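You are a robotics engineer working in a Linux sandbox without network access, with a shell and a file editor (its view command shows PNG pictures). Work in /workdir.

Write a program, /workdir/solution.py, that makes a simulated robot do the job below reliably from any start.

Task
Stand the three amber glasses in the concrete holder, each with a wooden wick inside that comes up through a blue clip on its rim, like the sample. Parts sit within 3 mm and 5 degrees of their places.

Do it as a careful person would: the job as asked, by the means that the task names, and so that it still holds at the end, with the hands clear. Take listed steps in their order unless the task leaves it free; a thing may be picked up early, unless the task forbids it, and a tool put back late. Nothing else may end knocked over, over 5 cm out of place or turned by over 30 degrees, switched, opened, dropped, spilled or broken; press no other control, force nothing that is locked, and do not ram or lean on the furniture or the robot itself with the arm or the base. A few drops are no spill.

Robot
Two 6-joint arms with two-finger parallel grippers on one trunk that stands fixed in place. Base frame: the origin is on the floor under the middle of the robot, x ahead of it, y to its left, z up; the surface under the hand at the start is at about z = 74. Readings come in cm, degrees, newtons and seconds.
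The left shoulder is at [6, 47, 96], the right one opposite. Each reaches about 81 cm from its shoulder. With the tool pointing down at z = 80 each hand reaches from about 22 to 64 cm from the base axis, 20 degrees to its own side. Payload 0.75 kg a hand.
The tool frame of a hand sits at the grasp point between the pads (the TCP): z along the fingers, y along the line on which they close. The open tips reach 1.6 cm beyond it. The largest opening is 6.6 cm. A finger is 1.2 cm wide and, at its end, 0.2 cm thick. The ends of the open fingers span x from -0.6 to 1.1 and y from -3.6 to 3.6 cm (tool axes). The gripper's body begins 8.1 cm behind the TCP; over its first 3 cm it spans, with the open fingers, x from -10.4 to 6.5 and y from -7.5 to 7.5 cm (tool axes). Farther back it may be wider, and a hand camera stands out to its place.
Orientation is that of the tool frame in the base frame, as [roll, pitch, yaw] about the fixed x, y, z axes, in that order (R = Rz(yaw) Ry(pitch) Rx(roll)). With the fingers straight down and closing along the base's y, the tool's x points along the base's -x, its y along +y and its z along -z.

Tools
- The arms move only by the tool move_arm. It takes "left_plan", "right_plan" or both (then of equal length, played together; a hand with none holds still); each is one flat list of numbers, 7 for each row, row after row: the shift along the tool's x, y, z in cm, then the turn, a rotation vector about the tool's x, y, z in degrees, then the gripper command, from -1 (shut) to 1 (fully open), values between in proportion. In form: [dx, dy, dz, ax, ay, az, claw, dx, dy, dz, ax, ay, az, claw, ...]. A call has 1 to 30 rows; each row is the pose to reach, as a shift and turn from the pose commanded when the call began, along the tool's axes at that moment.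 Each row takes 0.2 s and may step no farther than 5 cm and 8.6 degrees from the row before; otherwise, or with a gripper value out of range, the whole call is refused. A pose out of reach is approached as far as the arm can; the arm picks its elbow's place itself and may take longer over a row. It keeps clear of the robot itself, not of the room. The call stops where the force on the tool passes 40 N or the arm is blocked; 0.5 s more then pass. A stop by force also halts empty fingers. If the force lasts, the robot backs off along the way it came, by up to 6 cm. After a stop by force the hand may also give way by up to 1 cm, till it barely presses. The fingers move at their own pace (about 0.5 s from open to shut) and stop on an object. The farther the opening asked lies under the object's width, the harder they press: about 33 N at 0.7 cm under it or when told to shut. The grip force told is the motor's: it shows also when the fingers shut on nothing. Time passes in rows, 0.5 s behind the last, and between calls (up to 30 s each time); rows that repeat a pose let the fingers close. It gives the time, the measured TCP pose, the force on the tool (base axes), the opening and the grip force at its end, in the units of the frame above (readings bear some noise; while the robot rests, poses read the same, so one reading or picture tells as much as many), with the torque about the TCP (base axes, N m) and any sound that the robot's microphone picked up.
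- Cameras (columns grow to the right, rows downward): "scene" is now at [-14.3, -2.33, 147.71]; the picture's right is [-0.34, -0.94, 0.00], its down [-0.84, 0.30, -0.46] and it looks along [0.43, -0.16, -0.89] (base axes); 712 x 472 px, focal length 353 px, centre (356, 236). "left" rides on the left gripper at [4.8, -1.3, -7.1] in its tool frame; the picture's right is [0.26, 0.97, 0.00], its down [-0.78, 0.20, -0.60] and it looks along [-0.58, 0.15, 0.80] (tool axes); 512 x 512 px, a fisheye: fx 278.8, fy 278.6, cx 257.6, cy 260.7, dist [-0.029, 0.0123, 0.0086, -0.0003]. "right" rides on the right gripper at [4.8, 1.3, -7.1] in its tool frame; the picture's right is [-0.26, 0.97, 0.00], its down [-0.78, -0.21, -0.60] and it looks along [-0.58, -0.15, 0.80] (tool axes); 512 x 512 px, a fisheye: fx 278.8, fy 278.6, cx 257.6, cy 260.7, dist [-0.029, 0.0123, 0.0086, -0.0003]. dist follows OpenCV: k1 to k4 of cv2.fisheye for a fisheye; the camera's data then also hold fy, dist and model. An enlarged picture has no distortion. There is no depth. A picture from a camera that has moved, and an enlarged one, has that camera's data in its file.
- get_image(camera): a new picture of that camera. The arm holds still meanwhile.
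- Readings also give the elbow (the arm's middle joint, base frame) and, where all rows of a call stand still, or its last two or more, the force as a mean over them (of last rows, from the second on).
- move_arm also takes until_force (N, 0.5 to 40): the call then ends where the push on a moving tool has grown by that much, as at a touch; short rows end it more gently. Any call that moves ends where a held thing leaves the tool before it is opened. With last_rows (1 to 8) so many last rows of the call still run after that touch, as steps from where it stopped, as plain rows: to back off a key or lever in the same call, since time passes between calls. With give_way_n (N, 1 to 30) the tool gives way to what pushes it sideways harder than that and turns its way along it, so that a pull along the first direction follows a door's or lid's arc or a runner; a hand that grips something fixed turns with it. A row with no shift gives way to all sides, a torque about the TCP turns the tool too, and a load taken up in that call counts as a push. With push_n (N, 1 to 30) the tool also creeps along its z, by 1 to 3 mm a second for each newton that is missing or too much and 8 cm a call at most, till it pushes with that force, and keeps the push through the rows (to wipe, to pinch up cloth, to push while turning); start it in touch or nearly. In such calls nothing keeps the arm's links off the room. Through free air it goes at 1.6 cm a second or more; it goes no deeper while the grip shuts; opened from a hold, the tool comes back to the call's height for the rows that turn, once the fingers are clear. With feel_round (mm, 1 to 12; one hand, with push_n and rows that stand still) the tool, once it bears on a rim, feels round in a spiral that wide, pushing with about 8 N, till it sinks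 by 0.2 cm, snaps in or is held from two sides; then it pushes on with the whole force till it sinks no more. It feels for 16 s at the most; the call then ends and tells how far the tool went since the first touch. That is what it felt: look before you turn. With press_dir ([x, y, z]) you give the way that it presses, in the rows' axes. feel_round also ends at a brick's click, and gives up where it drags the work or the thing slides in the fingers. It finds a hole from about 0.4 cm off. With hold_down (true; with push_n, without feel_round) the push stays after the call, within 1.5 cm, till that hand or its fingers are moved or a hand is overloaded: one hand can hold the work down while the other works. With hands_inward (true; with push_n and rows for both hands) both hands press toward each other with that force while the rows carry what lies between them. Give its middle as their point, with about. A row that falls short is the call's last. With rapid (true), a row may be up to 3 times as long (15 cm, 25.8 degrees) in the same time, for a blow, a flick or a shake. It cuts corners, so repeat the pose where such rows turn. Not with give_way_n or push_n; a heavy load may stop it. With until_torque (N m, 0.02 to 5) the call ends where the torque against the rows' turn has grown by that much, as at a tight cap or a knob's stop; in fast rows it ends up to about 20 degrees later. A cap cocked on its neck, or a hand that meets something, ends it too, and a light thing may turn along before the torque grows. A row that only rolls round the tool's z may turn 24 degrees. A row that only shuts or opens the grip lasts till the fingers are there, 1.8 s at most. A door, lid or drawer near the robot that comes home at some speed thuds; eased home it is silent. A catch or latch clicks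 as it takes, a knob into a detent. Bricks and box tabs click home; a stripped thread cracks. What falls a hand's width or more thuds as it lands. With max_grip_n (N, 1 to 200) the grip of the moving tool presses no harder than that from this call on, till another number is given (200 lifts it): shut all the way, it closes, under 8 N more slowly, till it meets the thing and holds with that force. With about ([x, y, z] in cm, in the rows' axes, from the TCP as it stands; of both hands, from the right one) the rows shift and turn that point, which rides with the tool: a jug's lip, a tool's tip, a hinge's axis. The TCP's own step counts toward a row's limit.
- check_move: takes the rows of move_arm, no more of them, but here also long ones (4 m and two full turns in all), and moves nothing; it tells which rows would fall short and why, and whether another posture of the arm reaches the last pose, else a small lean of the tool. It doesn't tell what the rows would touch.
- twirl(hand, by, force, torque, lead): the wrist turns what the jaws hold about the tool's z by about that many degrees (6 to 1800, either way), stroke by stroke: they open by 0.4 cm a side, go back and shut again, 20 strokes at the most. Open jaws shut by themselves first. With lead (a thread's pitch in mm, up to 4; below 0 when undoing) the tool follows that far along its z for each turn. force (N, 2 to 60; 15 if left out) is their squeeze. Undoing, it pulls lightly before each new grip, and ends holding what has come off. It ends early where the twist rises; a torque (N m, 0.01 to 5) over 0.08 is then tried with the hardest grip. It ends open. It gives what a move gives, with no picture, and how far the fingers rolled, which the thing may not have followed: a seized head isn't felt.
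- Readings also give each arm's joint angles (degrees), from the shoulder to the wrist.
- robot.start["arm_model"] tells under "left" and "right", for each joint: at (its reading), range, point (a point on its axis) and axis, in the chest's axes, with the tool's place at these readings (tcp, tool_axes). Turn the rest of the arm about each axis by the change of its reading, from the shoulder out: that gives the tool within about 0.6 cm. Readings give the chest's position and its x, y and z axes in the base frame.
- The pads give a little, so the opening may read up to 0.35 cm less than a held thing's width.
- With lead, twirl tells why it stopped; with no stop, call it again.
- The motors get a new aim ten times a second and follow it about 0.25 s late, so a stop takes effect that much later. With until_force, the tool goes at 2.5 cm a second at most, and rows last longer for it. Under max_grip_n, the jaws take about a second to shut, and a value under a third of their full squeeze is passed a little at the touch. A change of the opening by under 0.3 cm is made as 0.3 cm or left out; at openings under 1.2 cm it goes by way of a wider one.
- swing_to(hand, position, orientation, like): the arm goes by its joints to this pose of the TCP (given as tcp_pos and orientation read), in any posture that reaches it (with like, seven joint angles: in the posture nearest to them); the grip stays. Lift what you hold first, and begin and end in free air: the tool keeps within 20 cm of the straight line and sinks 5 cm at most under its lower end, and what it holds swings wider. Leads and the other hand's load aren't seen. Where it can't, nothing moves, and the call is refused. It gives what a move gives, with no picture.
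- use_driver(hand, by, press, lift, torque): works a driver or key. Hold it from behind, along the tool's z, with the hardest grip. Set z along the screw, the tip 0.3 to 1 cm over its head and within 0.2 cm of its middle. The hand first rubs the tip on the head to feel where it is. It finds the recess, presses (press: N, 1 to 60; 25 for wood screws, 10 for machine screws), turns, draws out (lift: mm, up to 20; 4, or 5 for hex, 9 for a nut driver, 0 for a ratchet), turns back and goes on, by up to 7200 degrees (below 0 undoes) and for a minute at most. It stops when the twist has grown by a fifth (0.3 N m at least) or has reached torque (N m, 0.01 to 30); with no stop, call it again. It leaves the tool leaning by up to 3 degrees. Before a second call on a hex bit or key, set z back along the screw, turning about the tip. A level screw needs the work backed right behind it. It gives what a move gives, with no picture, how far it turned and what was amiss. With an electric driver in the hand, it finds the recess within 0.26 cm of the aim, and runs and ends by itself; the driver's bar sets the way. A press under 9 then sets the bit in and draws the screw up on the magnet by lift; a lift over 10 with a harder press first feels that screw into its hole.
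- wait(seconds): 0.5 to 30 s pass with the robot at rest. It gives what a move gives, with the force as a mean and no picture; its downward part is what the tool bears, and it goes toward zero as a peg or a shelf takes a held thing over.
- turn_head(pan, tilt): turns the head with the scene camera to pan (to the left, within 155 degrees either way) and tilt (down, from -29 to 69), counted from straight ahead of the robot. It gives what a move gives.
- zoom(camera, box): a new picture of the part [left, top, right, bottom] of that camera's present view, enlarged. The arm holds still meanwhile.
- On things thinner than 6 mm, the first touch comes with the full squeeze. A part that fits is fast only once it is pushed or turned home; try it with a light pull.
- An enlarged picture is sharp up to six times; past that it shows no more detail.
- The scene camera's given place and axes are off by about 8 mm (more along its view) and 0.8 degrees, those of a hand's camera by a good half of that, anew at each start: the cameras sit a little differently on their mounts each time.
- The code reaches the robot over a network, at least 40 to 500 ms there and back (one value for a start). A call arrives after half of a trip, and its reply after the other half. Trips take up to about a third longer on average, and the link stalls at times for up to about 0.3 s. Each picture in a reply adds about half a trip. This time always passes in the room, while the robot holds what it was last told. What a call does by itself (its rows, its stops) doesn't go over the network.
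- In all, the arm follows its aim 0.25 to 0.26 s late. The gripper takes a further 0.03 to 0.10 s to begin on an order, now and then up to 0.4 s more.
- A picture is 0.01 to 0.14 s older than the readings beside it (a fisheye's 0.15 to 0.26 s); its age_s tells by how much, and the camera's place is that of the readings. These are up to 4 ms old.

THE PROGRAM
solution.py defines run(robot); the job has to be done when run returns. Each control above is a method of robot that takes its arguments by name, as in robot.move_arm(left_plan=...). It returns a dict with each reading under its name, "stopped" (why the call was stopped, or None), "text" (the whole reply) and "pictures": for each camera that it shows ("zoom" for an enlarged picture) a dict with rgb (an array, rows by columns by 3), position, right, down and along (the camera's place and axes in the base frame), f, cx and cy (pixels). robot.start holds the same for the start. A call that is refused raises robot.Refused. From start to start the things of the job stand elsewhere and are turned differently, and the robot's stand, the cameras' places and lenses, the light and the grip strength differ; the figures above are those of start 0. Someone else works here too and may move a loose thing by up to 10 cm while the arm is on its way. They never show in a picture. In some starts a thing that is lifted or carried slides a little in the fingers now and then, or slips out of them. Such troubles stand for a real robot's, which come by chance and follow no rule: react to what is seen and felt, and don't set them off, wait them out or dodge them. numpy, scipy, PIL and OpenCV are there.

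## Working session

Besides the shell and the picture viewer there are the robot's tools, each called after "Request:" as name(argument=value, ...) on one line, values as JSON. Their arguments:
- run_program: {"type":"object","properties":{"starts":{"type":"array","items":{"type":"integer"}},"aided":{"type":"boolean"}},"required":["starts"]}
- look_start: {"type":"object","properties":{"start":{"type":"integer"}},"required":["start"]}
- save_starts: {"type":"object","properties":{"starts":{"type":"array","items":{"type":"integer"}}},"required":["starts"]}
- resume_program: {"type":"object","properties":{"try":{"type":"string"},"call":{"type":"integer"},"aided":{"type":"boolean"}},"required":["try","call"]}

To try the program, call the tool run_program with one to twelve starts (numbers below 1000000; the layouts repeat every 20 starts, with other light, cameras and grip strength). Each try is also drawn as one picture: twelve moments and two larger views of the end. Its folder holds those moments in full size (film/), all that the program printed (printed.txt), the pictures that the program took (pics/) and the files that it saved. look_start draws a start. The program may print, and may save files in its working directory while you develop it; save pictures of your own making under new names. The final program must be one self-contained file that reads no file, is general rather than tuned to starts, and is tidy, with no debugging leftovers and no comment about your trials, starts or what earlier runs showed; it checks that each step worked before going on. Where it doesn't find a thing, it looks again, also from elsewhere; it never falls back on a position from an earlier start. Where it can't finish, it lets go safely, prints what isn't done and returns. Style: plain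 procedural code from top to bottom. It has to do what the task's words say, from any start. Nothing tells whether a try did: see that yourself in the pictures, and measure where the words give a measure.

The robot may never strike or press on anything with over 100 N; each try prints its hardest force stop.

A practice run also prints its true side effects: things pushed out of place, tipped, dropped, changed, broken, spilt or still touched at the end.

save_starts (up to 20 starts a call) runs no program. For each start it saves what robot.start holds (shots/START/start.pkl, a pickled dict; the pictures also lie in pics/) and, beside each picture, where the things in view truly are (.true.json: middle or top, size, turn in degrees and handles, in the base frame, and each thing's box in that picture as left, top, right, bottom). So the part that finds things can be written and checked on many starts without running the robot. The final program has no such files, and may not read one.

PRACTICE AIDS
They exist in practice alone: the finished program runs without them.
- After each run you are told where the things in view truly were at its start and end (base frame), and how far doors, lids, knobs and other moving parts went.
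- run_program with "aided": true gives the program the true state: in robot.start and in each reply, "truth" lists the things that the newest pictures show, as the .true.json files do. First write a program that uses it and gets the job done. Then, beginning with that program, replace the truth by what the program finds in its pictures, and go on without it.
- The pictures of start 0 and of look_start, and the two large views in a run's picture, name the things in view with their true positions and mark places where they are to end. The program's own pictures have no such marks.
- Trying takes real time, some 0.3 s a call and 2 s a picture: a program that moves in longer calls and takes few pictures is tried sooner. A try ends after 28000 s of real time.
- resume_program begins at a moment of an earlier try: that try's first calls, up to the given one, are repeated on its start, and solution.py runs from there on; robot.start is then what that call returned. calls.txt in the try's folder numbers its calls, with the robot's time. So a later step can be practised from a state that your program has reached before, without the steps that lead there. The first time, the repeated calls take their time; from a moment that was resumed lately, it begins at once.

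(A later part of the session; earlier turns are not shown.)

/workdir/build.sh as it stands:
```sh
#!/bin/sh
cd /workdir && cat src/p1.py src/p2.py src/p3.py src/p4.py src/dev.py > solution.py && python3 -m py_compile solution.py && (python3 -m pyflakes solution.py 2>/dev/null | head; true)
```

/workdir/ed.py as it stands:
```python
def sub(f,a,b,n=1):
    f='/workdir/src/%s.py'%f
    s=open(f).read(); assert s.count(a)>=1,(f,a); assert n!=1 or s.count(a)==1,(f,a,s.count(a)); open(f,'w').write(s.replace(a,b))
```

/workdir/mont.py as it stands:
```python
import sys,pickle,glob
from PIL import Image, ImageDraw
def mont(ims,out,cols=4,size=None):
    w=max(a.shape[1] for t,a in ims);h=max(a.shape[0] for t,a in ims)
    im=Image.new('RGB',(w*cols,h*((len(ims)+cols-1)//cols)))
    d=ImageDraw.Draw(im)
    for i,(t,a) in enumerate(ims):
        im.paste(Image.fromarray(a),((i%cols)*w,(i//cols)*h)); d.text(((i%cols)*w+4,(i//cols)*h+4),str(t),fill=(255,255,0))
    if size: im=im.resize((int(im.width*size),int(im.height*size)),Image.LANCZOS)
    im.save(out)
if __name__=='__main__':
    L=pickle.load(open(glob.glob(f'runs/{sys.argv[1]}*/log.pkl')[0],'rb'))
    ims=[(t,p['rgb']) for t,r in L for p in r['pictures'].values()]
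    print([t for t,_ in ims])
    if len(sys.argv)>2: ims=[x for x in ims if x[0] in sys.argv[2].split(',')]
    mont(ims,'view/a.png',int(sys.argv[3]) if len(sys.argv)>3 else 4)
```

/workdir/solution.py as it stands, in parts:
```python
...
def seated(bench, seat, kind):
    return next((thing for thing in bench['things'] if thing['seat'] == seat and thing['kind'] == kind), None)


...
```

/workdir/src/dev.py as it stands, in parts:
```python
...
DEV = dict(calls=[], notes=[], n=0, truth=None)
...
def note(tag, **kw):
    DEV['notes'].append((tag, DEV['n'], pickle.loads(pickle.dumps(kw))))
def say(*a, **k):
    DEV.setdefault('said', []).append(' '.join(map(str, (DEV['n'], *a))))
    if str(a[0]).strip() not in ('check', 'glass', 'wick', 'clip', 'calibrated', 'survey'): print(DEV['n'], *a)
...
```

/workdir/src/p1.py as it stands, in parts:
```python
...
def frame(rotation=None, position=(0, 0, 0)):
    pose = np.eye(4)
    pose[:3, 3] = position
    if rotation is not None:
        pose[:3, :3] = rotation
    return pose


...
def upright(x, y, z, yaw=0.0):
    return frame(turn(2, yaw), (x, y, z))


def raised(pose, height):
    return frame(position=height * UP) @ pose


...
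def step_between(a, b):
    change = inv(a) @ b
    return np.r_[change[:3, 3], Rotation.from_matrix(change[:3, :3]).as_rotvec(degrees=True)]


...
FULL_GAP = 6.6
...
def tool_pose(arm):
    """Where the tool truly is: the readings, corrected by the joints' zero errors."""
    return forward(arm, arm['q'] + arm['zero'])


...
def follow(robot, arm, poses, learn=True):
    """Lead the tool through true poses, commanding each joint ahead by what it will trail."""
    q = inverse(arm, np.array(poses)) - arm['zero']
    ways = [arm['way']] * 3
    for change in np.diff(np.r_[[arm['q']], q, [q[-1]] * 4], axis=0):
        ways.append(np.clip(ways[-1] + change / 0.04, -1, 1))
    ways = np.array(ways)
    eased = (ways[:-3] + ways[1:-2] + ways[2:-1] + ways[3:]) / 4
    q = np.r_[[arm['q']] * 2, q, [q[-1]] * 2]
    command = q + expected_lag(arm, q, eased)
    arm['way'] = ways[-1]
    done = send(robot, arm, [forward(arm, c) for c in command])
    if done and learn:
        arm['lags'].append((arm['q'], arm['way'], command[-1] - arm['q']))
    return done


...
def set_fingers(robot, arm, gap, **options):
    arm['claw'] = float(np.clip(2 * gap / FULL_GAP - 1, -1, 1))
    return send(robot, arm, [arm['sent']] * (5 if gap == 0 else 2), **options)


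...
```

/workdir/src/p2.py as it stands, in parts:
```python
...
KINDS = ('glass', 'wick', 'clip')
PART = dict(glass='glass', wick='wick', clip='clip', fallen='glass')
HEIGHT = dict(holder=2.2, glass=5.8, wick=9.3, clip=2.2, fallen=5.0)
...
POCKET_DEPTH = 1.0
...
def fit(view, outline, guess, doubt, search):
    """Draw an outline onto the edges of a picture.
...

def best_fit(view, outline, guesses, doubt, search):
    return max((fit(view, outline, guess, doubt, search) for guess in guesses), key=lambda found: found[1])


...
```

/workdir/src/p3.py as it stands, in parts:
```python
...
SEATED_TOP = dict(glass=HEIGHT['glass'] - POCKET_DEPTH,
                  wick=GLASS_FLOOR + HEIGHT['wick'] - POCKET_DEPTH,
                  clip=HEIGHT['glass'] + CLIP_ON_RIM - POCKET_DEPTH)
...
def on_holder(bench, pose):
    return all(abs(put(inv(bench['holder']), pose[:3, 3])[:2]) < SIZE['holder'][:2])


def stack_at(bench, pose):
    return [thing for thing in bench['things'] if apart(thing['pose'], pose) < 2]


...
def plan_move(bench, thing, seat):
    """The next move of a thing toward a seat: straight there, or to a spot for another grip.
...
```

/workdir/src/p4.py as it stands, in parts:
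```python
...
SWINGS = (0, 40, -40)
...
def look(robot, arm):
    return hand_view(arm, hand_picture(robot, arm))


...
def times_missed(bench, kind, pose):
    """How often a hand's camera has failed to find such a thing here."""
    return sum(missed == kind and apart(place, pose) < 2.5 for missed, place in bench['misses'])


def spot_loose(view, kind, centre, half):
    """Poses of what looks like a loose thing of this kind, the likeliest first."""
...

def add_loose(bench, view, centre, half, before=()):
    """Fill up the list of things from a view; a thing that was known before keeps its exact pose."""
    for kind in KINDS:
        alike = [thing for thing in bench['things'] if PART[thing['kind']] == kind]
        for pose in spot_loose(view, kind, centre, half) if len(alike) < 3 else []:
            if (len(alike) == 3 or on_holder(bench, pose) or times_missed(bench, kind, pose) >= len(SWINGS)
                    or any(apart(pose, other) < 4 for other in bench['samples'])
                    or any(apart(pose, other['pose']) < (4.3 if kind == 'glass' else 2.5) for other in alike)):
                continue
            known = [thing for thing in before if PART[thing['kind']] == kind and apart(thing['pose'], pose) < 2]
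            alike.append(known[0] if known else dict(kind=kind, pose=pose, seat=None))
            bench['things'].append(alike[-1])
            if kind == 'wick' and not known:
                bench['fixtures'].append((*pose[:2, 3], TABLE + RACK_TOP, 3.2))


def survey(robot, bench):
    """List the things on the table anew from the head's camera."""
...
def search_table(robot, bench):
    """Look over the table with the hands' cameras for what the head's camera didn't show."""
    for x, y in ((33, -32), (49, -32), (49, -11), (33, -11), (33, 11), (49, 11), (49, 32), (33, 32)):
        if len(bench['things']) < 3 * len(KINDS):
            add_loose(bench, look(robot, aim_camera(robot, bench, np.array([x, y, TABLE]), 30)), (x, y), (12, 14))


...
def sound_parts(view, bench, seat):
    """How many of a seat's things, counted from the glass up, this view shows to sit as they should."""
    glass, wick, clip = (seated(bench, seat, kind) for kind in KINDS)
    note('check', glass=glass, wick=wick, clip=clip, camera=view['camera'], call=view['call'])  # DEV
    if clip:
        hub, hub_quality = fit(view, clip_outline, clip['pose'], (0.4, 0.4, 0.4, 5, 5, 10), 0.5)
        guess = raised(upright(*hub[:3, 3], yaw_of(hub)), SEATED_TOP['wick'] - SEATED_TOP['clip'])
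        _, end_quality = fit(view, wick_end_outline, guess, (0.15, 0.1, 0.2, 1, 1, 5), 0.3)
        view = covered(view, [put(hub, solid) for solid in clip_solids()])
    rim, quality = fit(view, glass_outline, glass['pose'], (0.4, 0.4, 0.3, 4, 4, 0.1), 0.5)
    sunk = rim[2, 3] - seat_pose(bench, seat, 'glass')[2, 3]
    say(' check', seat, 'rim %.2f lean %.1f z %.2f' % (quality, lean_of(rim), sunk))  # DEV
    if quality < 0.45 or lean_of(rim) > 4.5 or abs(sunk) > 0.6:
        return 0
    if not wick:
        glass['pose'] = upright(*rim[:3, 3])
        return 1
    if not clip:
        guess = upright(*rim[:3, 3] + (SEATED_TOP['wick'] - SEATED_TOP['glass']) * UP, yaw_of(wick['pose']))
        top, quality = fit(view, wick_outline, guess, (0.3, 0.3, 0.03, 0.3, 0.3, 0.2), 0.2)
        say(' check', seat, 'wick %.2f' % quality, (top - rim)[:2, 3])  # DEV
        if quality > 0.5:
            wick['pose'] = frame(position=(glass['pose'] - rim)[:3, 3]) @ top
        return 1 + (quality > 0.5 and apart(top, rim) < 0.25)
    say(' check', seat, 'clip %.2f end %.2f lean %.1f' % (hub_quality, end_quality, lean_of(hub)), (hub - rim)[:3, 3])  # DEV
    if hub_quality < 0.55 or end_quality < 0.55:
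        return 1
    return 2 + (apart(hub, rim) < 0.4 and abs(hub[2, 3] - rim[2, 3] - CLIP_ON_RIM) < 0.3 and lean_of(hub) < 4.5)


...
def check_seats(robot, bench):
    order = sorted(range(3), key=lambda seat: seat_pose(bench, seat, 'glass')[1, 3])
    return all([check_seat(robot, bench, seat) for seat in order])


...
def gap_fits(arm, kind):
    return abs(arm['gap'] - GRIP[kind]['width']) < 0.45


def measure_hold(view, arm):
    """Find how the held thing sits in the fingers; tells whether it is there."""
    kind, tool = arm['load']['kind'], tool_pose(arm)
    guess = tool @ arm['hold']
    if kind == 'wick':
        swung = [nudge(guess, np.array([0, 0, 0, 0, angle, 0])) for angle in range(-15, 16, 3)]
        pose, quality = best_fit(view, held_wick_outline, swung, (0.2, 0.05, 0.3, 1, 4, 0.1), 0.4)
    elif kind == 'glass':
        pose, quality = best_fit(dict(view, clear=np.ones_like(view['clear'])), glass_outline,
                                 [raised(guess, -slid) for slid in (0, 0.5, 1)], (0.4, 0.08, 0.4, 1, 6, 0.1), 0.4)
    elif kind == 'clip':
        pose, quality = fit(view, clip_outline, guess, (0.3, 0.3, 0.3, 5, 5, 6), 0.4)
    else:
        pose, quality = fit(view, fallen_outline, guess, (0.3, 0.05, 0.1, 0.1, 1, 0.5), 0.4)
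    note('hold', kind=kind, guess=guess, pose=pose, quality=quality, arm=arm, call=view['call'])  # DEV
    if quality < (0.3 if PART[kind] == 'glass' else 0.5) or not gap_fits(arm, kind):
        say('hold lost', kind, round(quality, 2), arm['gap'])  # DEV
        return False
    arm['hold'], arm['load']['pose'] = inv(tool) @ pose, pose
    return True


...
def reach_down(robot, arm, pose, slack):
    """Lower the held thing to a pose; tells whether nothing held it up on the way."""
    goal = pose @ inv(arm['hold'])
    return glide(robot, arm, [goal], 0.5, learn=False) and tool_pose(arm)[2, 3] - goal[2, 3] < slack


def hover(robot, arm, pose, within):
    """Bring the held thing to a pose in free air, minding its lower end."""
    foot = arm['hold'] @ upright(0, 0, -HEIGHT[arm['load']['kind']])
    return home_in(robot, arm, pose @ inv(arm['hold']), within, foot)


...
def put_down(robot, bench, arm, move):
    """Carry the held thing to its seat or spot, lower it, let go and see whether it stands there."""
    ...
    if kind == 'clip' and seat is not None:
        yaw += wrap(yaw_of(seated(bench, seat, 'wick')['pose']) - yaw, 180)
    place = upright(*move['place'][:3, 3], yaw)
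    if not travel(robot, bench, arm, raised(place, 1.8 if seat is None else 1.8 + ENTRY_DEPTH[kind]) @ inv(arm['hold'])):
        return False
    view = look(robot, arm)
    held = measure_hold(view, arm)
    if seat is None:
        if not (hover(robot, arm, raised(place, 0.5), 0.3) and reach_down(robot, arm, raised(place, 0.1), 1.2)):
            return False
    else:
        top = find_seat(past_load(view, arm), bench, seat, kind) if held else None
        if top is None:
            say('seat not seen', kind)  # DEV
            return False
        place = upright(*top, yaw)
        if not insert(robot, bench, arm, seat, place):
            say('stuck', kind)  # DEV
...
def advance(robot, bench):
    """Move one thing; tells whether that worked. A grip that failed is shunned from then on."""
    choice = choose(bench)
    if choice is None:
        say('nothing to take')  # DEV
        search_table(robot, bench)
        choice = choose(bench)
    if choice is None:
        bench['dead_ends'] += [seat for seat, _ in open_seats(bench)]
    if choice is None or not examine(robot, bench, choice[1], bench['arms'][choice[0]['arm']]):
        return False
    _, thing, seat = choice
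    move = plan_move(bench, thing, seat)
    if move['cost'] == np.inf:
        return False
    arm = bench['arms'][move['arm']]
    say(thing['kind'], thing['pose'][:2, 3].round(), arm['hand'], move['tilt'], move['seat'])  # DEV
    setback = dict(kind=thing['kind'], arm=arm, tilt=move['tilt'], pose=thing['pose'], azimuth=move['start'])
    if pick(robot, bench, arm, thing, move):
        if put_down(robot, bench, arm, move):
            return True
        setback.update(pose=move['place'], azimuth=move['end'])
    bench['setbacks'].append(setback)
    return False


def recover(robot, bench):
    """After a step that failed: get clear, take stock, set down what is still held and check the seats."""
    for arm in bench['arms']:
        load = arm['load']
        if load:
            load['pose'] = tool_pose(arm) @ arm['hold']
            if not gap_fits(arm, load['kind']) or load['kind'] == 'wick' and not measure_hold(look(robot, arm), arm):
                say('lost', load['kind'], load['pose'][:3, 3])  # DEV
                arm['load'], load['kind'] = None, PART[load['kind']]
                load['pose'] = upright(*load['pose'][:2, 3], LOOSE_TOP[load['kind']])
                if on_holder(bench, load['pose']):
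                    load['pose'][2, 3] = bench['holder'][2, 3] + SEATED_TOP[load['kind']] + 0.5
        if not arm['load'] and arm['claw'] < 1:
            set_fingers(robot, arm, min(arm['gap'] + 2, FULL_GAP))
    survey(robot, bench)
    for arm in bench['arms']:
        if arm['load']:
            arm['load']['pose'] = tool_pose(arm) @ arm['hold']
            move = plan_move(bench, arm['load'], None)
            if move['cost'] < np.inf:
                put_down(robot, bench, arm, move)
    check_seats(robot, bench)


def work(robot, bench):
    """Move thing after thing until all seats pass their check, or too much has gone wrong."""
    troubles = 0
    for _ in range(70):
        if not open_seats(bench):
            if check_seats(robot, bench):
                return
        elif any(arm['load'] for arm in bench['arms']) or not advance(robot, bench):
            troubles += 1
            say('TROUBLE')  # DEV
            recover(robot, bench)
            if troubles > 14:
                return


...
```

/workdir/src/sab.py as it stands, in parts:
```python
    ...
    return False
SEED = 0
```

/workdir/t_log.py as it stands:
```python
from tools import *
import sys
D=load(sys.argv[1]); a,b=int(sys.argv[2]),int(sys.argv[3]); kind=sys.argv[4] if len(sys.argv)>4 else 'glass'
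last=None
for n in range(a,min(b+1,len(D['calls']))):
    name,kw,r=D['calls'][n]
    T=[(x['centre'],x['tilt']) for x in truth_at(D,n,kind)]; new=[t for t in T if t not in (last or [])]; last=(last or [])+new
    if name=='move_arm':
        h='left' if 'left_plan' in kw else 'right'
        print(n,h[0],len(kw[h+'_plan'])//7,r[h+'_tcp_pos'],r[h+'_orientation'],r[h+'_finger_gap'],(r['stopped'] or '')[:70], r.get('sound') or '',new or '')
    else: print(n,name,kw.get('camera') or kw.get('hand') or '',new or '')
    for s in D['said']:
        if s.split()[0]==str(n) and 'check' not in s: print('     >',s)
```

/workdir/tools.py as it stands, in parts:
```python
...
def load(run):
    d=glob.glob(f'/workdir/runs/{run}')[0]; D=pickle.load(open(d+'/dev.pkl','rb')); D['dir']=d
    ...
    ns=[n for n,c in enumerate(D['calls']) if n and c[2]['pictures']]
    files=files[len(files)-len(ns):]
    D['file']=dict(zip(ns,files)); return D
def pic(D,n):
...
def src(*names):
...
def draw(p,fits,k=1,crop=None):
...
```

```bash
cd /workdir && python3 t_log.py 025_start9 100 114 glass | cut -c1-200; echo; python3 t_log.py 025_start9 205 250 glass | cut -c1-200; python3 - <<'E'
from tools import *
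D=load('025_start9')
for t,n,kw in D['notes']:
    if t=='seat' and n>200: print(n,kw['kind'],kw['seat'],round(kw['quality'],2),kw['guess'][:3,3],kw['pose'][:3,3])
    if t=='holder': print(n,kw)
E
```

```text
100 l 8 [49.96, -2.24, 82.86] [179.2, 29.1, 130.6] 4.84   [([37.3, 12.8, 76.9], 0), ([50.3, -1.6, 80.3], 2), ([39.5, -13.8, 76.9], 0)]
101 l 6 [49.99, -2.44, 82.78] [179.4, 29.8, 130.3] 4.84   [([50.4, -1.9, 80.2], 1)]
102 l 7 [50.02, -2.35, 81.85] [179.2, 29.8, 130.4] 4.84   [([50.4, -1.8, 79.3], 1)]
103 l 10 [50.05, -2.47, 80.88] [179.5, 30.0, 130.6] 4.84   [([50.5, -1.9, 78.3], 1)]
104 l 2 [50.17, -2.51, 80.95] [179.2, 30.4, 130.3] 6.03   [([50.5, -1.9, 78.1], 0)]
105 l 16 [50.23, -2.4, 86.28] [179.0, 30.3, 130.5] 6.03   
106 l 2 [50.25, -2.5, 86.6] [179.2, 30.3, 130.7] 6.6   
107 get_image left 
108 l 20 [34.27, 17.29, 89.45] [178.7, 11.1, 132.4] 6.6   
109 get_image left 
     > 109 glass [37. 13.] left 15 2
110 l 2 [34.26, 17.32, 89.45] [178.6, 11.1, 132.4] 6.6   
111 l 14 [36.88, 12.16, 83.34] [179.0, 16.1, 130.1] 6.6   [([46.3, 15.3, 76.9], 0)]
112 get_image left 
     > 112 TROUBLE
113 l 25 [34.51, 42.33, 102.93] [178.6, 1.9, -178.6] 6.6   
114 zoom scene 

205 r 11 [41.15, -13.65, 81.32] [177.7, 11.1, -143.4] 6.6   [([50.5, 6.3, 78.1], 0), ([50.5, -1.9, 78.1], 0), ([41.1, -13.8, 76.9], 0)]
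206 r 7 [41.24, -13.88, 80.14] [177.7, 11.0, -143.8] 6.6   
207 r 7 [41.11, -13.74, 79.4] [177.6, 10.9, -144.0] 6.6   
208 r 5 [41.15, -13.72, 79.38] [177.8, 11.1, -143.9] 4.84   
209 r 10 [41.05, -13.73, 81.18] [177.8, 10.9, -143.5] 4.84   [([41.0, -13.9, 78.7], 0)]
210 get_image right 
211 r 21 [50.6, -10.07, 83.41] [179.3, 12.2, -92.8] 5.54   [([50.6, -10.2, 78.6], 17)]
212 r 4 [50.39, -9.83, 83.4] [178.9, 12.5, -92.8] 0.55   [([50.7, -1.9, 78.1], 0), ([51.8, -10.1, 78.8], 18)]
213 swing_to right [([51.7, -10.0, 78.9], 15)]
     > 213 SLIP glass [ 50.1 -10.5  83.9] ([51.7, -10.0, 78.9], 15) 0.51
     > 213 TROUBLE
     > 213 lost glass [ 49.64 -10.12  83.84]
214 r 2 [50.3, -9.62, 83.4] [179.1, 12.6, -92.7] 2.51   [([50.9, -10.1, 78.1], 0)]
215 r 30 [34.31, -41.49, 103.05] [177.2, 0.8, 178.3] 2.51   
216 r 5 [34.24, -41.54, 103.05] [177.4, 0.6, 177.7] 2.51   
217 zoom scene 
218 zoom scene 
     > 218 survey 1 3 3 sample 1
219 r 2 [34.2, -41.63, 103.06] [177.2, 0.5, 177.4] 6.6   
220 r 26 [48.08, -5.84, 90.09] [177.5, 11.1, -137.1] 6.6   
221 get_image right 
222 r 26 [34.31, -41.5, 102.88] [177.3, 0.9, 178.2] 6.6   
223 l 25 [48.97, 8.77, 89.77] [178.3, 6.0, 138.6] 6.58   
224 get_image left 
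225 l 25 [34.39, 42.63, 102.85] [178.4, 1.6, -178.6] 6.58   
226 r 22 [46.21, -14.57, 90.84] [177.5, 11.4, -142.9] 6.6   
227 get_image right 
     > 227 glass [ 51. -10.] right 10 0
228 r 2 [46.22, -14.54, 90.85] [177.5, 11.5, -142.9] 6.6   
229 r 21 [50.99, -10.03, 84.5] [177.0, 9.3, 177.3] 6.6   
230 get_image right 
231 r 11 [51.09, -9.94, 82.33] [177.2, 9.5, 177.4] 6.6   
232 r 7 [51.02, -10.16, 81.38] [177.3, 9.3, 177.4] 6.6   
233 r 7 [51.05, -10.13, 80.55] [177.3, 9.2, 177.1] 6.6   
234 r 5 [51.08, -10.12, 80.45] [177.1, 9.3, 177.1] 4.93   [([51.0, -10.2, 78.1], 0)]
235 r 10 [50.9, -10.13, 82.12] [177.3, 8.8, 177.1] 4.93   [([50.8, -10.2, 79.7], 1)]
236 get_image right [([50.8, -10.2, 79.8], 1)]
237 r 10 [50.48, -10.29, 82.42] [177.6, 8.6, 177.2] 4.93   [([50.4, -10.4, 80.1], 1)]
238 get_image right 
239 r 6 [51.19, -9.97, 82.72] [176.9, 9.4, 177.0] 4.93   [([51.1, -10.0, 80.4], 0)]
240 r 7 [50.85, -10.29, 81.55] [177.4, 8.9, 177.4] 4.93   [([50.7, -10.4, 79.2], 1)]
241 r 9 [50.78, -10.27, 83.05] [177.6, 8.7, 177.4] 4.93   [([50.7, -10.4, 80.7], 1)]
242 r 6 [50.95, -10.05, 82.63] [177.0, 9.5, 177.3] 4.93   [([50.9, -10.1, 80.3], 0)]
243 r 7 [50.85, -10.06, 81.8] [176.8, 9.2, 177.2] 4.93   [([50.7, -10.1, 79.4], 0)]
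244 r 8 [50.83, -10.18, 83.18] [177.5, 8.9, 177.5] 4.93   [([50.7, -10.3, 80.8], 1)]
245 r 7 [51.0, -10.1, 82.62] [177.0, 9.4, 177.4] 4.93   [([50.9, -10.2, 80.3], 0)]
246 r 7 [51.03, -10.05, 81.75] [177.1, 9.3, 177.4] 4.93   [([50.9, -10.1, 79.4], 0)]
247 r 10 [51.02, -10.04, 80.48] [176.9, 9.3, 177.1] 4.93   
248 r 2 [51.04, -10.08, 80.36] [177.1, 9.4, 177.2] 6.03   
249 r 16 [51.01, -10.2, 85.68] [177.5, 9.3, 177.2] 6.03   
250 r 2 [51.13, -9.99, 85.98] [176.8, 9.7, 177.3] 6.6   
7 {'quality': np.float64(0.8274382480418951), 'shift': 0}
50 {'quality': np.float64(0.8254753298034234), 'shift': np.float64(0.19334384922200135)}
72 {'quality': np.float64(0.828185767613362), 'shift': np.float64(0.2041421307114466)}
115 {'quality': np.float64(0.7999855876690536), 'shift': np.float64(0.2069821429870764)}
157 {'quality': np.float64(0.7851880409108836), 'shift': np.float64(0.20092066497481723)}
169 {'quality': np.float64(0.7942902275087745), 'shift': np.float64(0.2012445765924578)}
182 {'quality': np.float64(0.7811719204339871), 'shift': np.float64(0.1983015279629096)}
193 {'quality': np.float64(0.7913391755906412), 'shift': np.float64(0.2044144701956675)}
218 {'quality': np.float64(0.7447747250855499), 'shift': np.float64(0.68545199368992)}
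238 glass 0 0.85 [50.1  -2.19 76.21] [50.3  -2.08 76.18]
267 wick 0 0.95 [ 50.44 -10.22  81.03] [ 50.46 -10.25  81.02]
293 clip 0 0.49 [ 50.44 -10.22  81.03] [ 50.51 -10.16  80.79]
297 {'quality': np.float64(0.7343631725711048), 'shift': np.float64(0.6790594971186551)}
328 clip 0 0.91 [ 50.44 -10.22  81.03] [ 50.46 -10.25  81.03]
354 wick 1 0.96 [50.34 -1.99 80.97] [50.25 -2.01 81.02]
379 clip 1 0.93 [50.34 -1.99 80.97] [50.26 -1.99 81.02]
408 wick 2 0.94 [50.06  6.1  81.07] [50.08  6.22 81.08]
438 clip 2 0.73 [50.06  6.1  81.07] [50.17  6.07 80.99]
```

```bash
cd /workdir && python3 t_log.py 025_start16 236 285 clip | cut -c1-200; python3 - <<'E'
from tools import *
D=load('025_start16')
print([s for s in D['said'] if 236<int(s.split()[0])<290])
D=load('025_start5')
for t,n,kw in D['notes']:
    if t=='hold' and kw['kind']=='clip': print(n,round(kw['quality'],2),kw['guess'][:3,3],kw['pose'][:3,3])
E
```

```text
236 r 12 [45.56, -5.22, 85.88] [178.2, 15.5, -84.7] 3.23   [([35.4, -15.3, 75.1], 0), ([45.9, -5.4, 81.3], 0), ([40.7, -19.5, 75.1], 180)]
237 r 4 [45.58, -5.28, 85.52] [178.1, 15.4, -84.8] 0.08   [([46.0, -5.0, 81.3], 0)]
238 swing_to right 
     > 238 SLIP clip [45.3 -4.7 85.2] ([46.0, -5.0, 81.3], 0) 0.08
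     > 238 stuck clip
     > 238 TROUBLE
     > 238 lost clip [45.38 -4.74 84.88]
239 r 2 [45.66, -5.21, 85.54] [178.3, 15.5, -84.8] 2.08   [([46.1, -4.9, 81.3], 0)]
240 r 30 [33.9, -41.62, 102.7] [178.7, -1.0, -178.8] 2.08   
241 r 6 [33.58, -42.11, 102.84] [178.9, -1.8, 179.8] 2.08   
242 zoom scene 
243 zoom scene 
     > 243 survey 0 2 2 sample 1
244 r 2 [33.56, -42.14, 102.84] [179.0, -1.8, 179.7] 6.57   
245 r 25 [45.37, -7.76, 89.11] [178.6, -1.1, -132.8] 6.57   
246 get_image right 
247 r 20 [46.86, -8.5, 89.43] [178.3, 5.1, -93.1] 6.57   
248 get_image right 
249 r 30 [44.02, -7.11, 89.09] [179.7, -1.5, -173.2] 6.57   
250 get_image right 
     > 250 amiss 0 wick
251 r 25 [33.66, -42.16, 102.8] [178.9, -1.1, -179.9] 6.57   
252 l 25 [44.09, 5.6, 89.74] [-177.9, 6.4, 130.5] 6.59   
253 get_image left 
254 l 12 [44.7, 12.98, 89.1] [-177.9, 1.4, 136.2] 6.59   
255 get_image left 
256 l 23 [34.4, 41.34, 103.13] [-177.4, 0.7, 177.8] 6.59   
257 r 30 [45.68, -11.03, 93.3] [178.5, 10.0, -103.5] 6.57   
258 get_image right 
259 r 25 [40.7, -8.54, 93.19] [179.8, 8.4, -163.4] 6.57   
260 get_image right 
     > 260 wick [45. -5.] right 15 0
261 r 2 [40.68, -8.55, 93.22] [179.9, 8.5, -163.4] 2.77   
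262 r 29 [45.7, -5.23, 88.48] [178.7, 15.3, -90.5] 2.77   
263 get_image right 
     > 263 TROUBLE
264 r 2 [45.68, -5.26, 88.46] [178.6, 15.3, -90.5] 4.79   
265 r 30 [33.74, -42.29, 102.8] [178.8, -1.4, 179.8] 4.79   
266 r 3 [33.72, -42.31, 102.79] [178.9, -1.5, 179.8] 4.79   
267 zoom scene 
268 zoom scene 
     > 268 survey 0 3 2 sample 1
269 r 2 [33.67, -42.35, 102.79] [179.1, -1.5, 179.7] 6.57   
270 r 25 [45.34, -7.9, 89.03] [178.6, -1.2, -133.1] 6.57   
271 get_image right 
272 r 25 [33.77, -41.99, 102.93] [179.0, -1.3, 179.9] 6.57   
273 l 25 [43.99, 5.49, 89.61] [-178.0, 6.4, 130.0] 6.59   
274 get_image left 
275 l 12 [44.63, 12.92, 89.24] [-177.9, 1.4, 136.2] 6.59   
276 get_image left 
277 l 16 [39.11, -1.5, 94.05] [-177.9, 14.6, 155.6] 6.59   
278 get_image left 
279 l 25 [45.5, 2.12, 94.4] [-179.7, 17.5, 95.6] 6.59   
280 get_image left 
     > 280 wick [45. -5.] left 35 0
281 l 2 [45.47, 2.14, 94.33] [-179.5, 17.3, 95.2] 2.71   
282 l 15 [45.82, -4.61, 89.41] [179.3, 37.1, 98.9] 2.71   
283 get_image left 
     > 283 TROUBLE
284 l 2 [45.76, -4.68, 89.36] [179.5, 37.2, 98.9] 4.7   
285 l 30 [34.31, 41.41, 103.27] [-177.4, 0.8, 178.1] 4.7   
['238 SLIP clip [45.3 -4.7 85.2] ([46.0, -5.0, 81.3], 0) 0.08', '238 stuck clip', '238 TROUBLE', '238 lost clip [45.38 -4.74 84.88]', '243 survey 0 2 2 sample 1', '246  check 0 rim 0.68 lean 0.7 z 0.06', '246  check 0 wick 0.33 [ 0.01 -0.4 ]', '248  check 0 rim 0.72 lean 0.9 z 0.05', '248  check 0 wick 0.24 [ 0.33 -0.23]', '250  check 0 rim 0.64 lean 0.4 z 0.10', '250  check 0 wick 0.36 [-0.15  0.24]', '250 amiss 0 wick', '253  check 1 rim 0.73 lean 1.0 z -0.15', '255  check 2 rim 0.74 lean 0.6 z -0.22', '260 wick [45. -5.] right 15 0', '263 TROUBLE', '268 survey 0 3 2 sample 1', '271  check 0 rim 0.69 lean 0.7 z 0.06',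 '274  check 1 rim 0.75 lean 1.6 z -0.19', '276  check 2 rim 0.74 lean 0.7 z -0.23', '280 wick [45. -5.] left 35 0', '283 TROUBLE', '288 survey 0 3 2 sample 1']
271 0.93 [ 36.   -17.01  78.35] [ 36.1  -17.04  78.4 ]
274 0.93 [45.37 -0.25 88.39] [45.37 -0.26 88.38]
324 0.96 [29.66 18.47 78.29] [29.56 18.54 78.32]
326 0.97 [45.37  7.96 88.38] [45.36  7.97 88.38]
398 0.97 [36.29  1.31 77.98] [36.38  1.24 78.01]
400 0.37 [45.37 16.13 88.4 ] [45.82 16.2  88.51]
407 0.97 [30.34  5.95 78.08] [30.35  5.94 78.07]
433 0.95 [30.53  6.05 78.1 ] [30.5   6.08 78.1 ]
435 0.95 [45.33 16.21 88.24] [45.31 16.2  88.26]
```

```bash
cd /workdir && python3 t_log.py 025_start5 394 402 clip | cut -c1-200; python3 t_log.py 025_start9 288 294 clip | cut -c1-200; python3 - <<'E'
from tools import *
A=load('025_start5'); B=load('025_start9')
ims=[pic(A,400)['rgb'],pic(B,293)['rgb']]
Image.fromarray(np.hstack(ims)).save('view/a.png')
E
```

```text
394 l 7 [36.68, 0.46, 77.61] [179.1, 5.4, 137.6] 4.39   [([45.0, 8.4, 81.3], 0), ([45.9, -0.6, 81.3], 0), ([36.8, 0.3, 75.1], 0)]
395 l 7 [36.82, 0.34, 76.8] [179.2, 5.6, 138.1] 4.39   
396 l 5 [37.0, 0.22, 76.84] [179.4, 6.0, 138.3] 2.53   [([36.9, 0.2, 75.1], 0)]
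397 l 10 [36.72, 0.66, 78.54] [179.1, 4.9, 138.0] 2.53   [([36.6, 0.6, 76.8], 1)]
398 get_image left 
399 l 28 [45.57, 15.43, 88.94] [178.9, 4.1, 94.1] 2.53   [([45.2, 15.6, 87.2], 1)]
400 get_image left 
     > 400 hold lost clip 0.37 2.53
     > 400 seat not seen clip
     > 400 TROUBLE
401 l 30 [34.34, 41.98, 102.97] [179.2, 0.6, 178.1] 2.53   [([34.1, 41.5, 101.2], 5)]
402 l 1 [34.33, 41.98, 102.97] [179.2, 0.6, 178.1] 2.53   [([34.1, 41.6, 101.2], 5)]
288 r 6 [35.8, -21.78, 77.16] [178.4, 11.6, -144.0] 4.4   [([53.7, 23.1, 75.1], 0), ([34.9, -21.9, 75.1], 0), ([36.8, -0.3, 75.1], 0)]
289 r 5 [35.77, -21.74, 77.17] [178.2, 11.6, -144.2] 2.55   
290 r 10 [35.74, -21.64, 79.24] [178.2, 11.3, -144.0] 2.55   [([34.9, -21.8, 77.2], 0)]
291 get_image right 
292 r 30 [50.89, -10.2, 89.14] [176.3, 9.0, 166.4] 2.55   [([50.2, -9.8, 87.2], 1)]
293 get_image right 
     > 293 seat not seen clip
     > 293 TROUBLE
294 r 30 [34.4, -41.55, 103.02] [177.1, 0.7, 177.6] 2.55   [([33.3, -41.4, 101.4], 10)]
```

View /workdir/view/a.png

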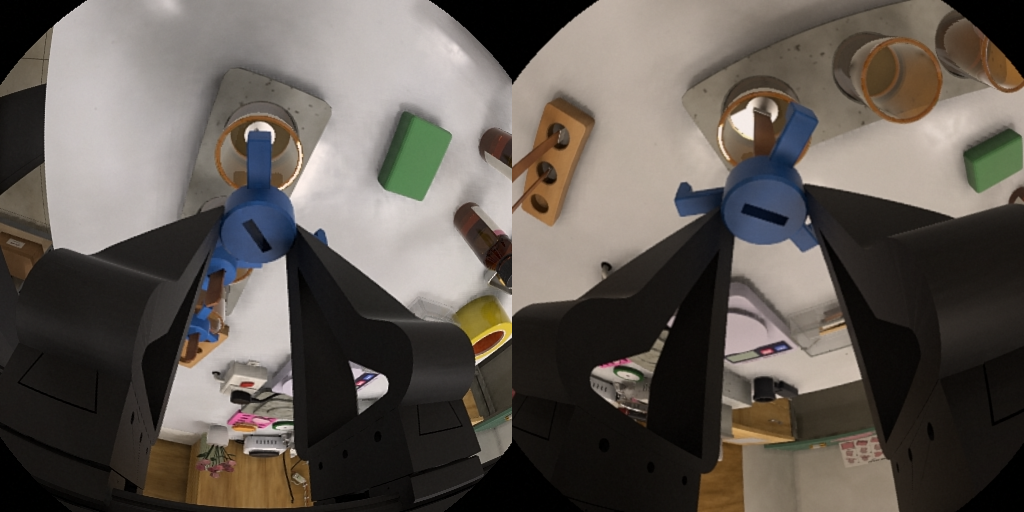

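```bash
cd /workdir && mkdir -p old/v3 && cp src/p*.py old/v3/ && python3 - <<'E'
from tools import *
g=src('p1','p2','p3','p4'); g['note']=lambda *a,**k:None; g['say']=print
D=load('025_start5')
kw=[kw for t,n,kw in D['notes'] if t=='hold' and n==400][0]
v=g['hand_view'](kw['arm'],pic(D,400))
for s in (0.1,0.15,0.25,0.4):
    p,q=g['fit'](v,g['clip_outline'],kw['guess'],(0.3,0.3,0.3,5,5,6),s); print(s,q,g['step_between'](kw['guess'],p))
p,q=g['fit'](v,g['clip_outline'],kw['guess'],(0.3,0.3,0.3,5,5,6),0.4)
Image.fromarray(draw(pic(D,400),[v['fit']],3,260)).save('view/a.png')
E
```

```text
0.1 0.8164827838395547 [ 0.   -0.01 -0.02  0.64  0.36  0.09]
0.15 0.8100691357213602 [ 0.   -0.01 -0.02  0.68  0.34  0.1 ]
0.25 0.815127827593497 [ 0.   -0.01 -0.02  0.69  0.37  0.1 ]
0.4 0.3713543411569088 [-0.29 -0.34  0.11 14.12 -0.41  3.78]
```

```bash
cd /workdir && python3 - <<'E'
from ed import sub
sub('p2','''def best_fit(view, outline, guesses, doubt, search):
    return max((fit(view, outline, guess, doubt, search) for guess in guesses), key=lambda found: found[1])
''','''def best_fit(view, outline, guesses, doubt, *searches):
    fits = [fit(view, outline, guess, doubt, search) for guess in guesses for search in searches]
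    return max(fits, key=lambda found: found[1])
''')
sub('p4',"pose, quality = fit(view, clip_outline, guess, (0.3, 0.3, 0.3, 5, 5, 6), 0.4)","pose, quality = best_fit(view, clip_outline, [guess], (0.3, 0.3, 0.3, 5, 5, 6), 0.2, 0.4)")
sub('p4',"hub, hub_quality = fit(view, clip_outline, clip['pose'], (0.4, 0.4, 0.4, 5, 5, 10), 0.5)","hub, hub_quality = best_fit(view, clip_outline, [clip['pose']], (0.4, 0.4, 0.4, 5, 5, 10), 0.25, 0.5)")

# things on the holder are listed too
sub('p4','''def add_loose(bench, view, centre, half, before=()):
    """Fill up the list of things from a view; a thing that was known before keeps its exact pose."""
    for kind in KINDS:
        alike = [thing for thing in bench['things'] if PART[thing['kind']] == kind]
        for pose in spot_loose(view, kind, centre, half) if len(alike) < 3 else []:
            if (len(alike) == 3 or on_holder(bench, pose) or times_missed(bench, kind, pose) >= len(SWINGS)
''','''def mind_holder(bench, view, kind, pose):
    """A thing that shows over the holder stands on it, so it is higher and nearer than one on the table."""
    eye, top = view['camera'][:3, 3], bench['holder'][2, 3] + HEIGHT[kind] - POCKET_DEPTH / 2
    higher = frame(pose[:3, :3], eye + (pose[:3, 3] - eye) * (top - eye[2]) / (pose[2, 3] - eye[2]))
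    return higher if on_holder(bench, higher) else pose


def add_loose(bench, view, centre, half, before=()):
    """Fill up the list of things from a view; a thing that was known before keeps its exact pose."""
    for kind in KINDS:
        alike = [thing for thing in bench['things'] if PART[thing['kind']] == kind]
        for pose in spot_loose(view, kind, centre, half) if len(alike) < 3 else []:
            pose = mind_holder(bench, view, kind, pose)
            if (len(alike) == 3 or times_missed(bench, kind, pose) >= len(SWINGS)
''')
sub('p4',"if kind == 'wick' and not known:","if kind == 'wick' and not known and not on_holder(bench, pose):")
sub('p4','''    for x, y in ((33, -32), (49, -32), (49, -11), (33, -11), (33, 11), (49, 11), (49, 32), (33, 32)):
''','''    spots = [bench['holder'][:2, 3], (49, -11), (49, -32), (33, -32), (33, -11), (33, 11), (33, 32), (49, 32), (49, 11)]
    for x, y in spots:
''')
sub('p4','''    if move['cost'] == np.inf:
        return False
    arm = bench''','''    if move['cost'] == np.inf:
        bench['misses'].append((PART[thing['kind']], thing['pose']))
        return False
    arm = bench''')
sub('p4','''        if not (hover(robot, arm, raised(place, 0.5), 0.3) and reach_down(robot, arm, raised(place, 0.1), 1.2)):
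''','''        if not (gap_fits(arm, kind) and hover(robot, arm, raised(place, 0.5), 0.3)
                and reach_down(robot, arm, raised(place, 0.1), 1.2)):
''')
s=open('src/p4.py').read()
a=s.index('def recover('); b=s.index('def work(')
s=s[:a]+'''def check_load(robot, bench, arm):
    """A thing that has left the hand is struck off the list, unless it has dropped into or onto a glass."""
    load = arm['load']
    kind, load['pose'] = PART[load['kind']], tool_pose(arm) @ arm['hold']
    if gap_fits(arm, kind) and (kind != 'wick' or measure_hold(look(robot, arm), arm)):
        return
    say('lost', kind, load['pose'][:3, 3])  # DEV
    arm['load'], bench['misses'] = None, []
    bench['things'] = [thing for thing in bench['things'] if thing is not load]
    if kind != 'glass' and any(thing['seat'] is not None for thing in stack_at(bench, load['pose'])):
        load['pose'] = upright(*load['pose'][:2, 3], bench['holder'][2, 3] + SEATED_TOP[kind] + 0.5)
        bench['things'].append(load)


def recover(robot, bench):
    """After a step that failed: get clear, take stock, set down what is still held and check the seats."""
    for arm in bench['arms']:
        if arm['load']:
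            check_load(robot, bench, arm)
        if not arm['load'] and arm['claw'] < 1:
            set_fingers(robot, arm, min(arm['gap'] + 2, FULL_GAP))
    survey(robot, bench)
    for arm in bench['arms']:
        if arm['load']:
            arm['load']['pose'] = tool_pose(arm) @ arm['hold']
            move = plan_move(bench, arm['load'], None)
            if not (gap_fits(arm, arm['load']['kind']) and move['cost'] < np.inf and put_down(robot, bench, arm, move)):
                return
    search_table(robot, bench)
    check_seats(robot, bench)


'''+s[b:]
open('src/p4.py','w').write(s)
sub('p4','''    for _ in range(70):''','''    for _ in range(80):''')
sub('p4','''            if troubles > 14:''','''            if troubles >= 25:''')
sub('p1','''    if done and learn:
''','''    note('follow', off=step_between(tool_pose(arm), poses[-1]), learn=learn, done=done, load=arm['load'] and arm['load']['kind'])  # DEV
    if done and learn:
''')
E
cat src/lay.py | head -50
```

```text
# experiment: lay the glasses on their sides and picture them from all round
def lay_down(robot, bench, thing, rng):
    arm = aim_camera(robot, bench, thing['pose'][:3, 3], 17)
    if not examine(robot, bench, thing, arm): return False
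    picks = np.where(STEEP, grip_costs(bench, 'fallen', raised(thing['pose'], -0.4), [thing]), np.inf)
    moves = []
    for spot in free_spots(bench, dict(thing, kind='fallen'), 2):
        there = grip_costs(bench, 'fallen', spot, [thing])[:, ::-1]
        moves.append(dict(best_move(picks, there + rng.uniform(0, 8, there.shape), AZIMUTHS), place=spot))
    move = min(moves, key=lambda m: m['cost'])
    if move['cost'] == np.inf: print('cannot lay'); return False
    arm = call_arm(robot, bench, bench['arms'][move['arm']])
    goal = grip_pose('fallen', raised(thing['pose'], -0.4), move['start'], move['tilt'])
    travel(robot, bench, arm, raised(goal, 5)); home_in(robot, arm, goal, 0.25)
    set_fingers(robot, arm, 0, max_grip_n=22)
    arm['load'], arm['hold'] = thing, inv(tool_pose(arm)) @ thing['pose']
    end = grip_pose('fallen', move['place'], move['end'], 10 - move['tilt'])
    if not (gap_fits(arm, 'glass') and glide(robot, arm, [raised(goal, 2)], 0.7, learn=False) and travel(robot, bench, arm, raised(end, 2))
            and home_in(robot, arm, raised(end, 0.4), 0.3) and glide(robot, arm, [end], 0.5, learn=False)):
        recover(robot, bench); return False
    z = (tool_pose(arm) @ arm['hold'])[:3, 2]
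    set_fingers(robot, arm, 6.6); arm['load'] = None
    glide(robot, arm, [raised(end, 5.5)], 0.8, learn=False)
    thing.update(kind='fallen', pose=upright(*move['place'][:3, 3], heading(z)))
    print(DEV['n'], 'laid', arm['hand'], move['tilt'], move['start'], move['end'], thing['pose'][:2, 3], round(heading(z)))
    return True

def _run(robot):
    bench = dict(arms=[make_arm(robot, hand) for hand in ('left', 'right')], things=[], fixtures=[], samples=[],
                 misses=[], setbacks=[], dead_ends=[], scene_shift=np.zeros(3))
    set_up(robot, bench); rng = np.random.default_rng(int(abs(robot.start['left_tcp_pos'][0]) * 100))
    for thing in [t for t in bench['things'] if t['kind'] == 'glass']:
        lay_down(robot, bench, thing, rng)
    bench['things'] = []
    survey(robot, bench)
    for k in range(16):
        if all(seated(bench, s, 'glass') for s in range(3)): break
        if any(arm['load'] for arm in bench['arms']) or not advance(robot, bench):
            say('TROUBLE'); recover(robot, bench)
    scene_view(robot, bench)
```

```bash
cd /workdir && cat > src/gl.py <<'E'

# experiment: glasses only
def open_seats(bench):
    seats = [seat for seat in range(3) if bench['dead_ends'].count(seat) < 2]
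    return [(seat, 'glass') for seat in seats if not seated(bench, seat, 'glass')]
E
sed -i 's/rng.choice(\[1, 1, 1, 2, 3, 4\]) if SAB\[.left.\] and rng.random() < 0.45/rng.choice([1, 1, 1, 1, 1, 2, 3]) if SAB["left"] and rng.random() < ODDS/; s/^SEED = 0/SEED, ODDS = 1, 0.75/' src/sab.py && tail -3 src/sab.py && ./build.sh && cat src/sab.py src/gl.py >> solution.py && python3 -m py_compile solution.py
```

```text
    say('SLIP', kind, at.round(1), x and (x['centre'], x['tilt']), arm['gap'])
    return False
SEED, ODDS = 1, 0.75
```

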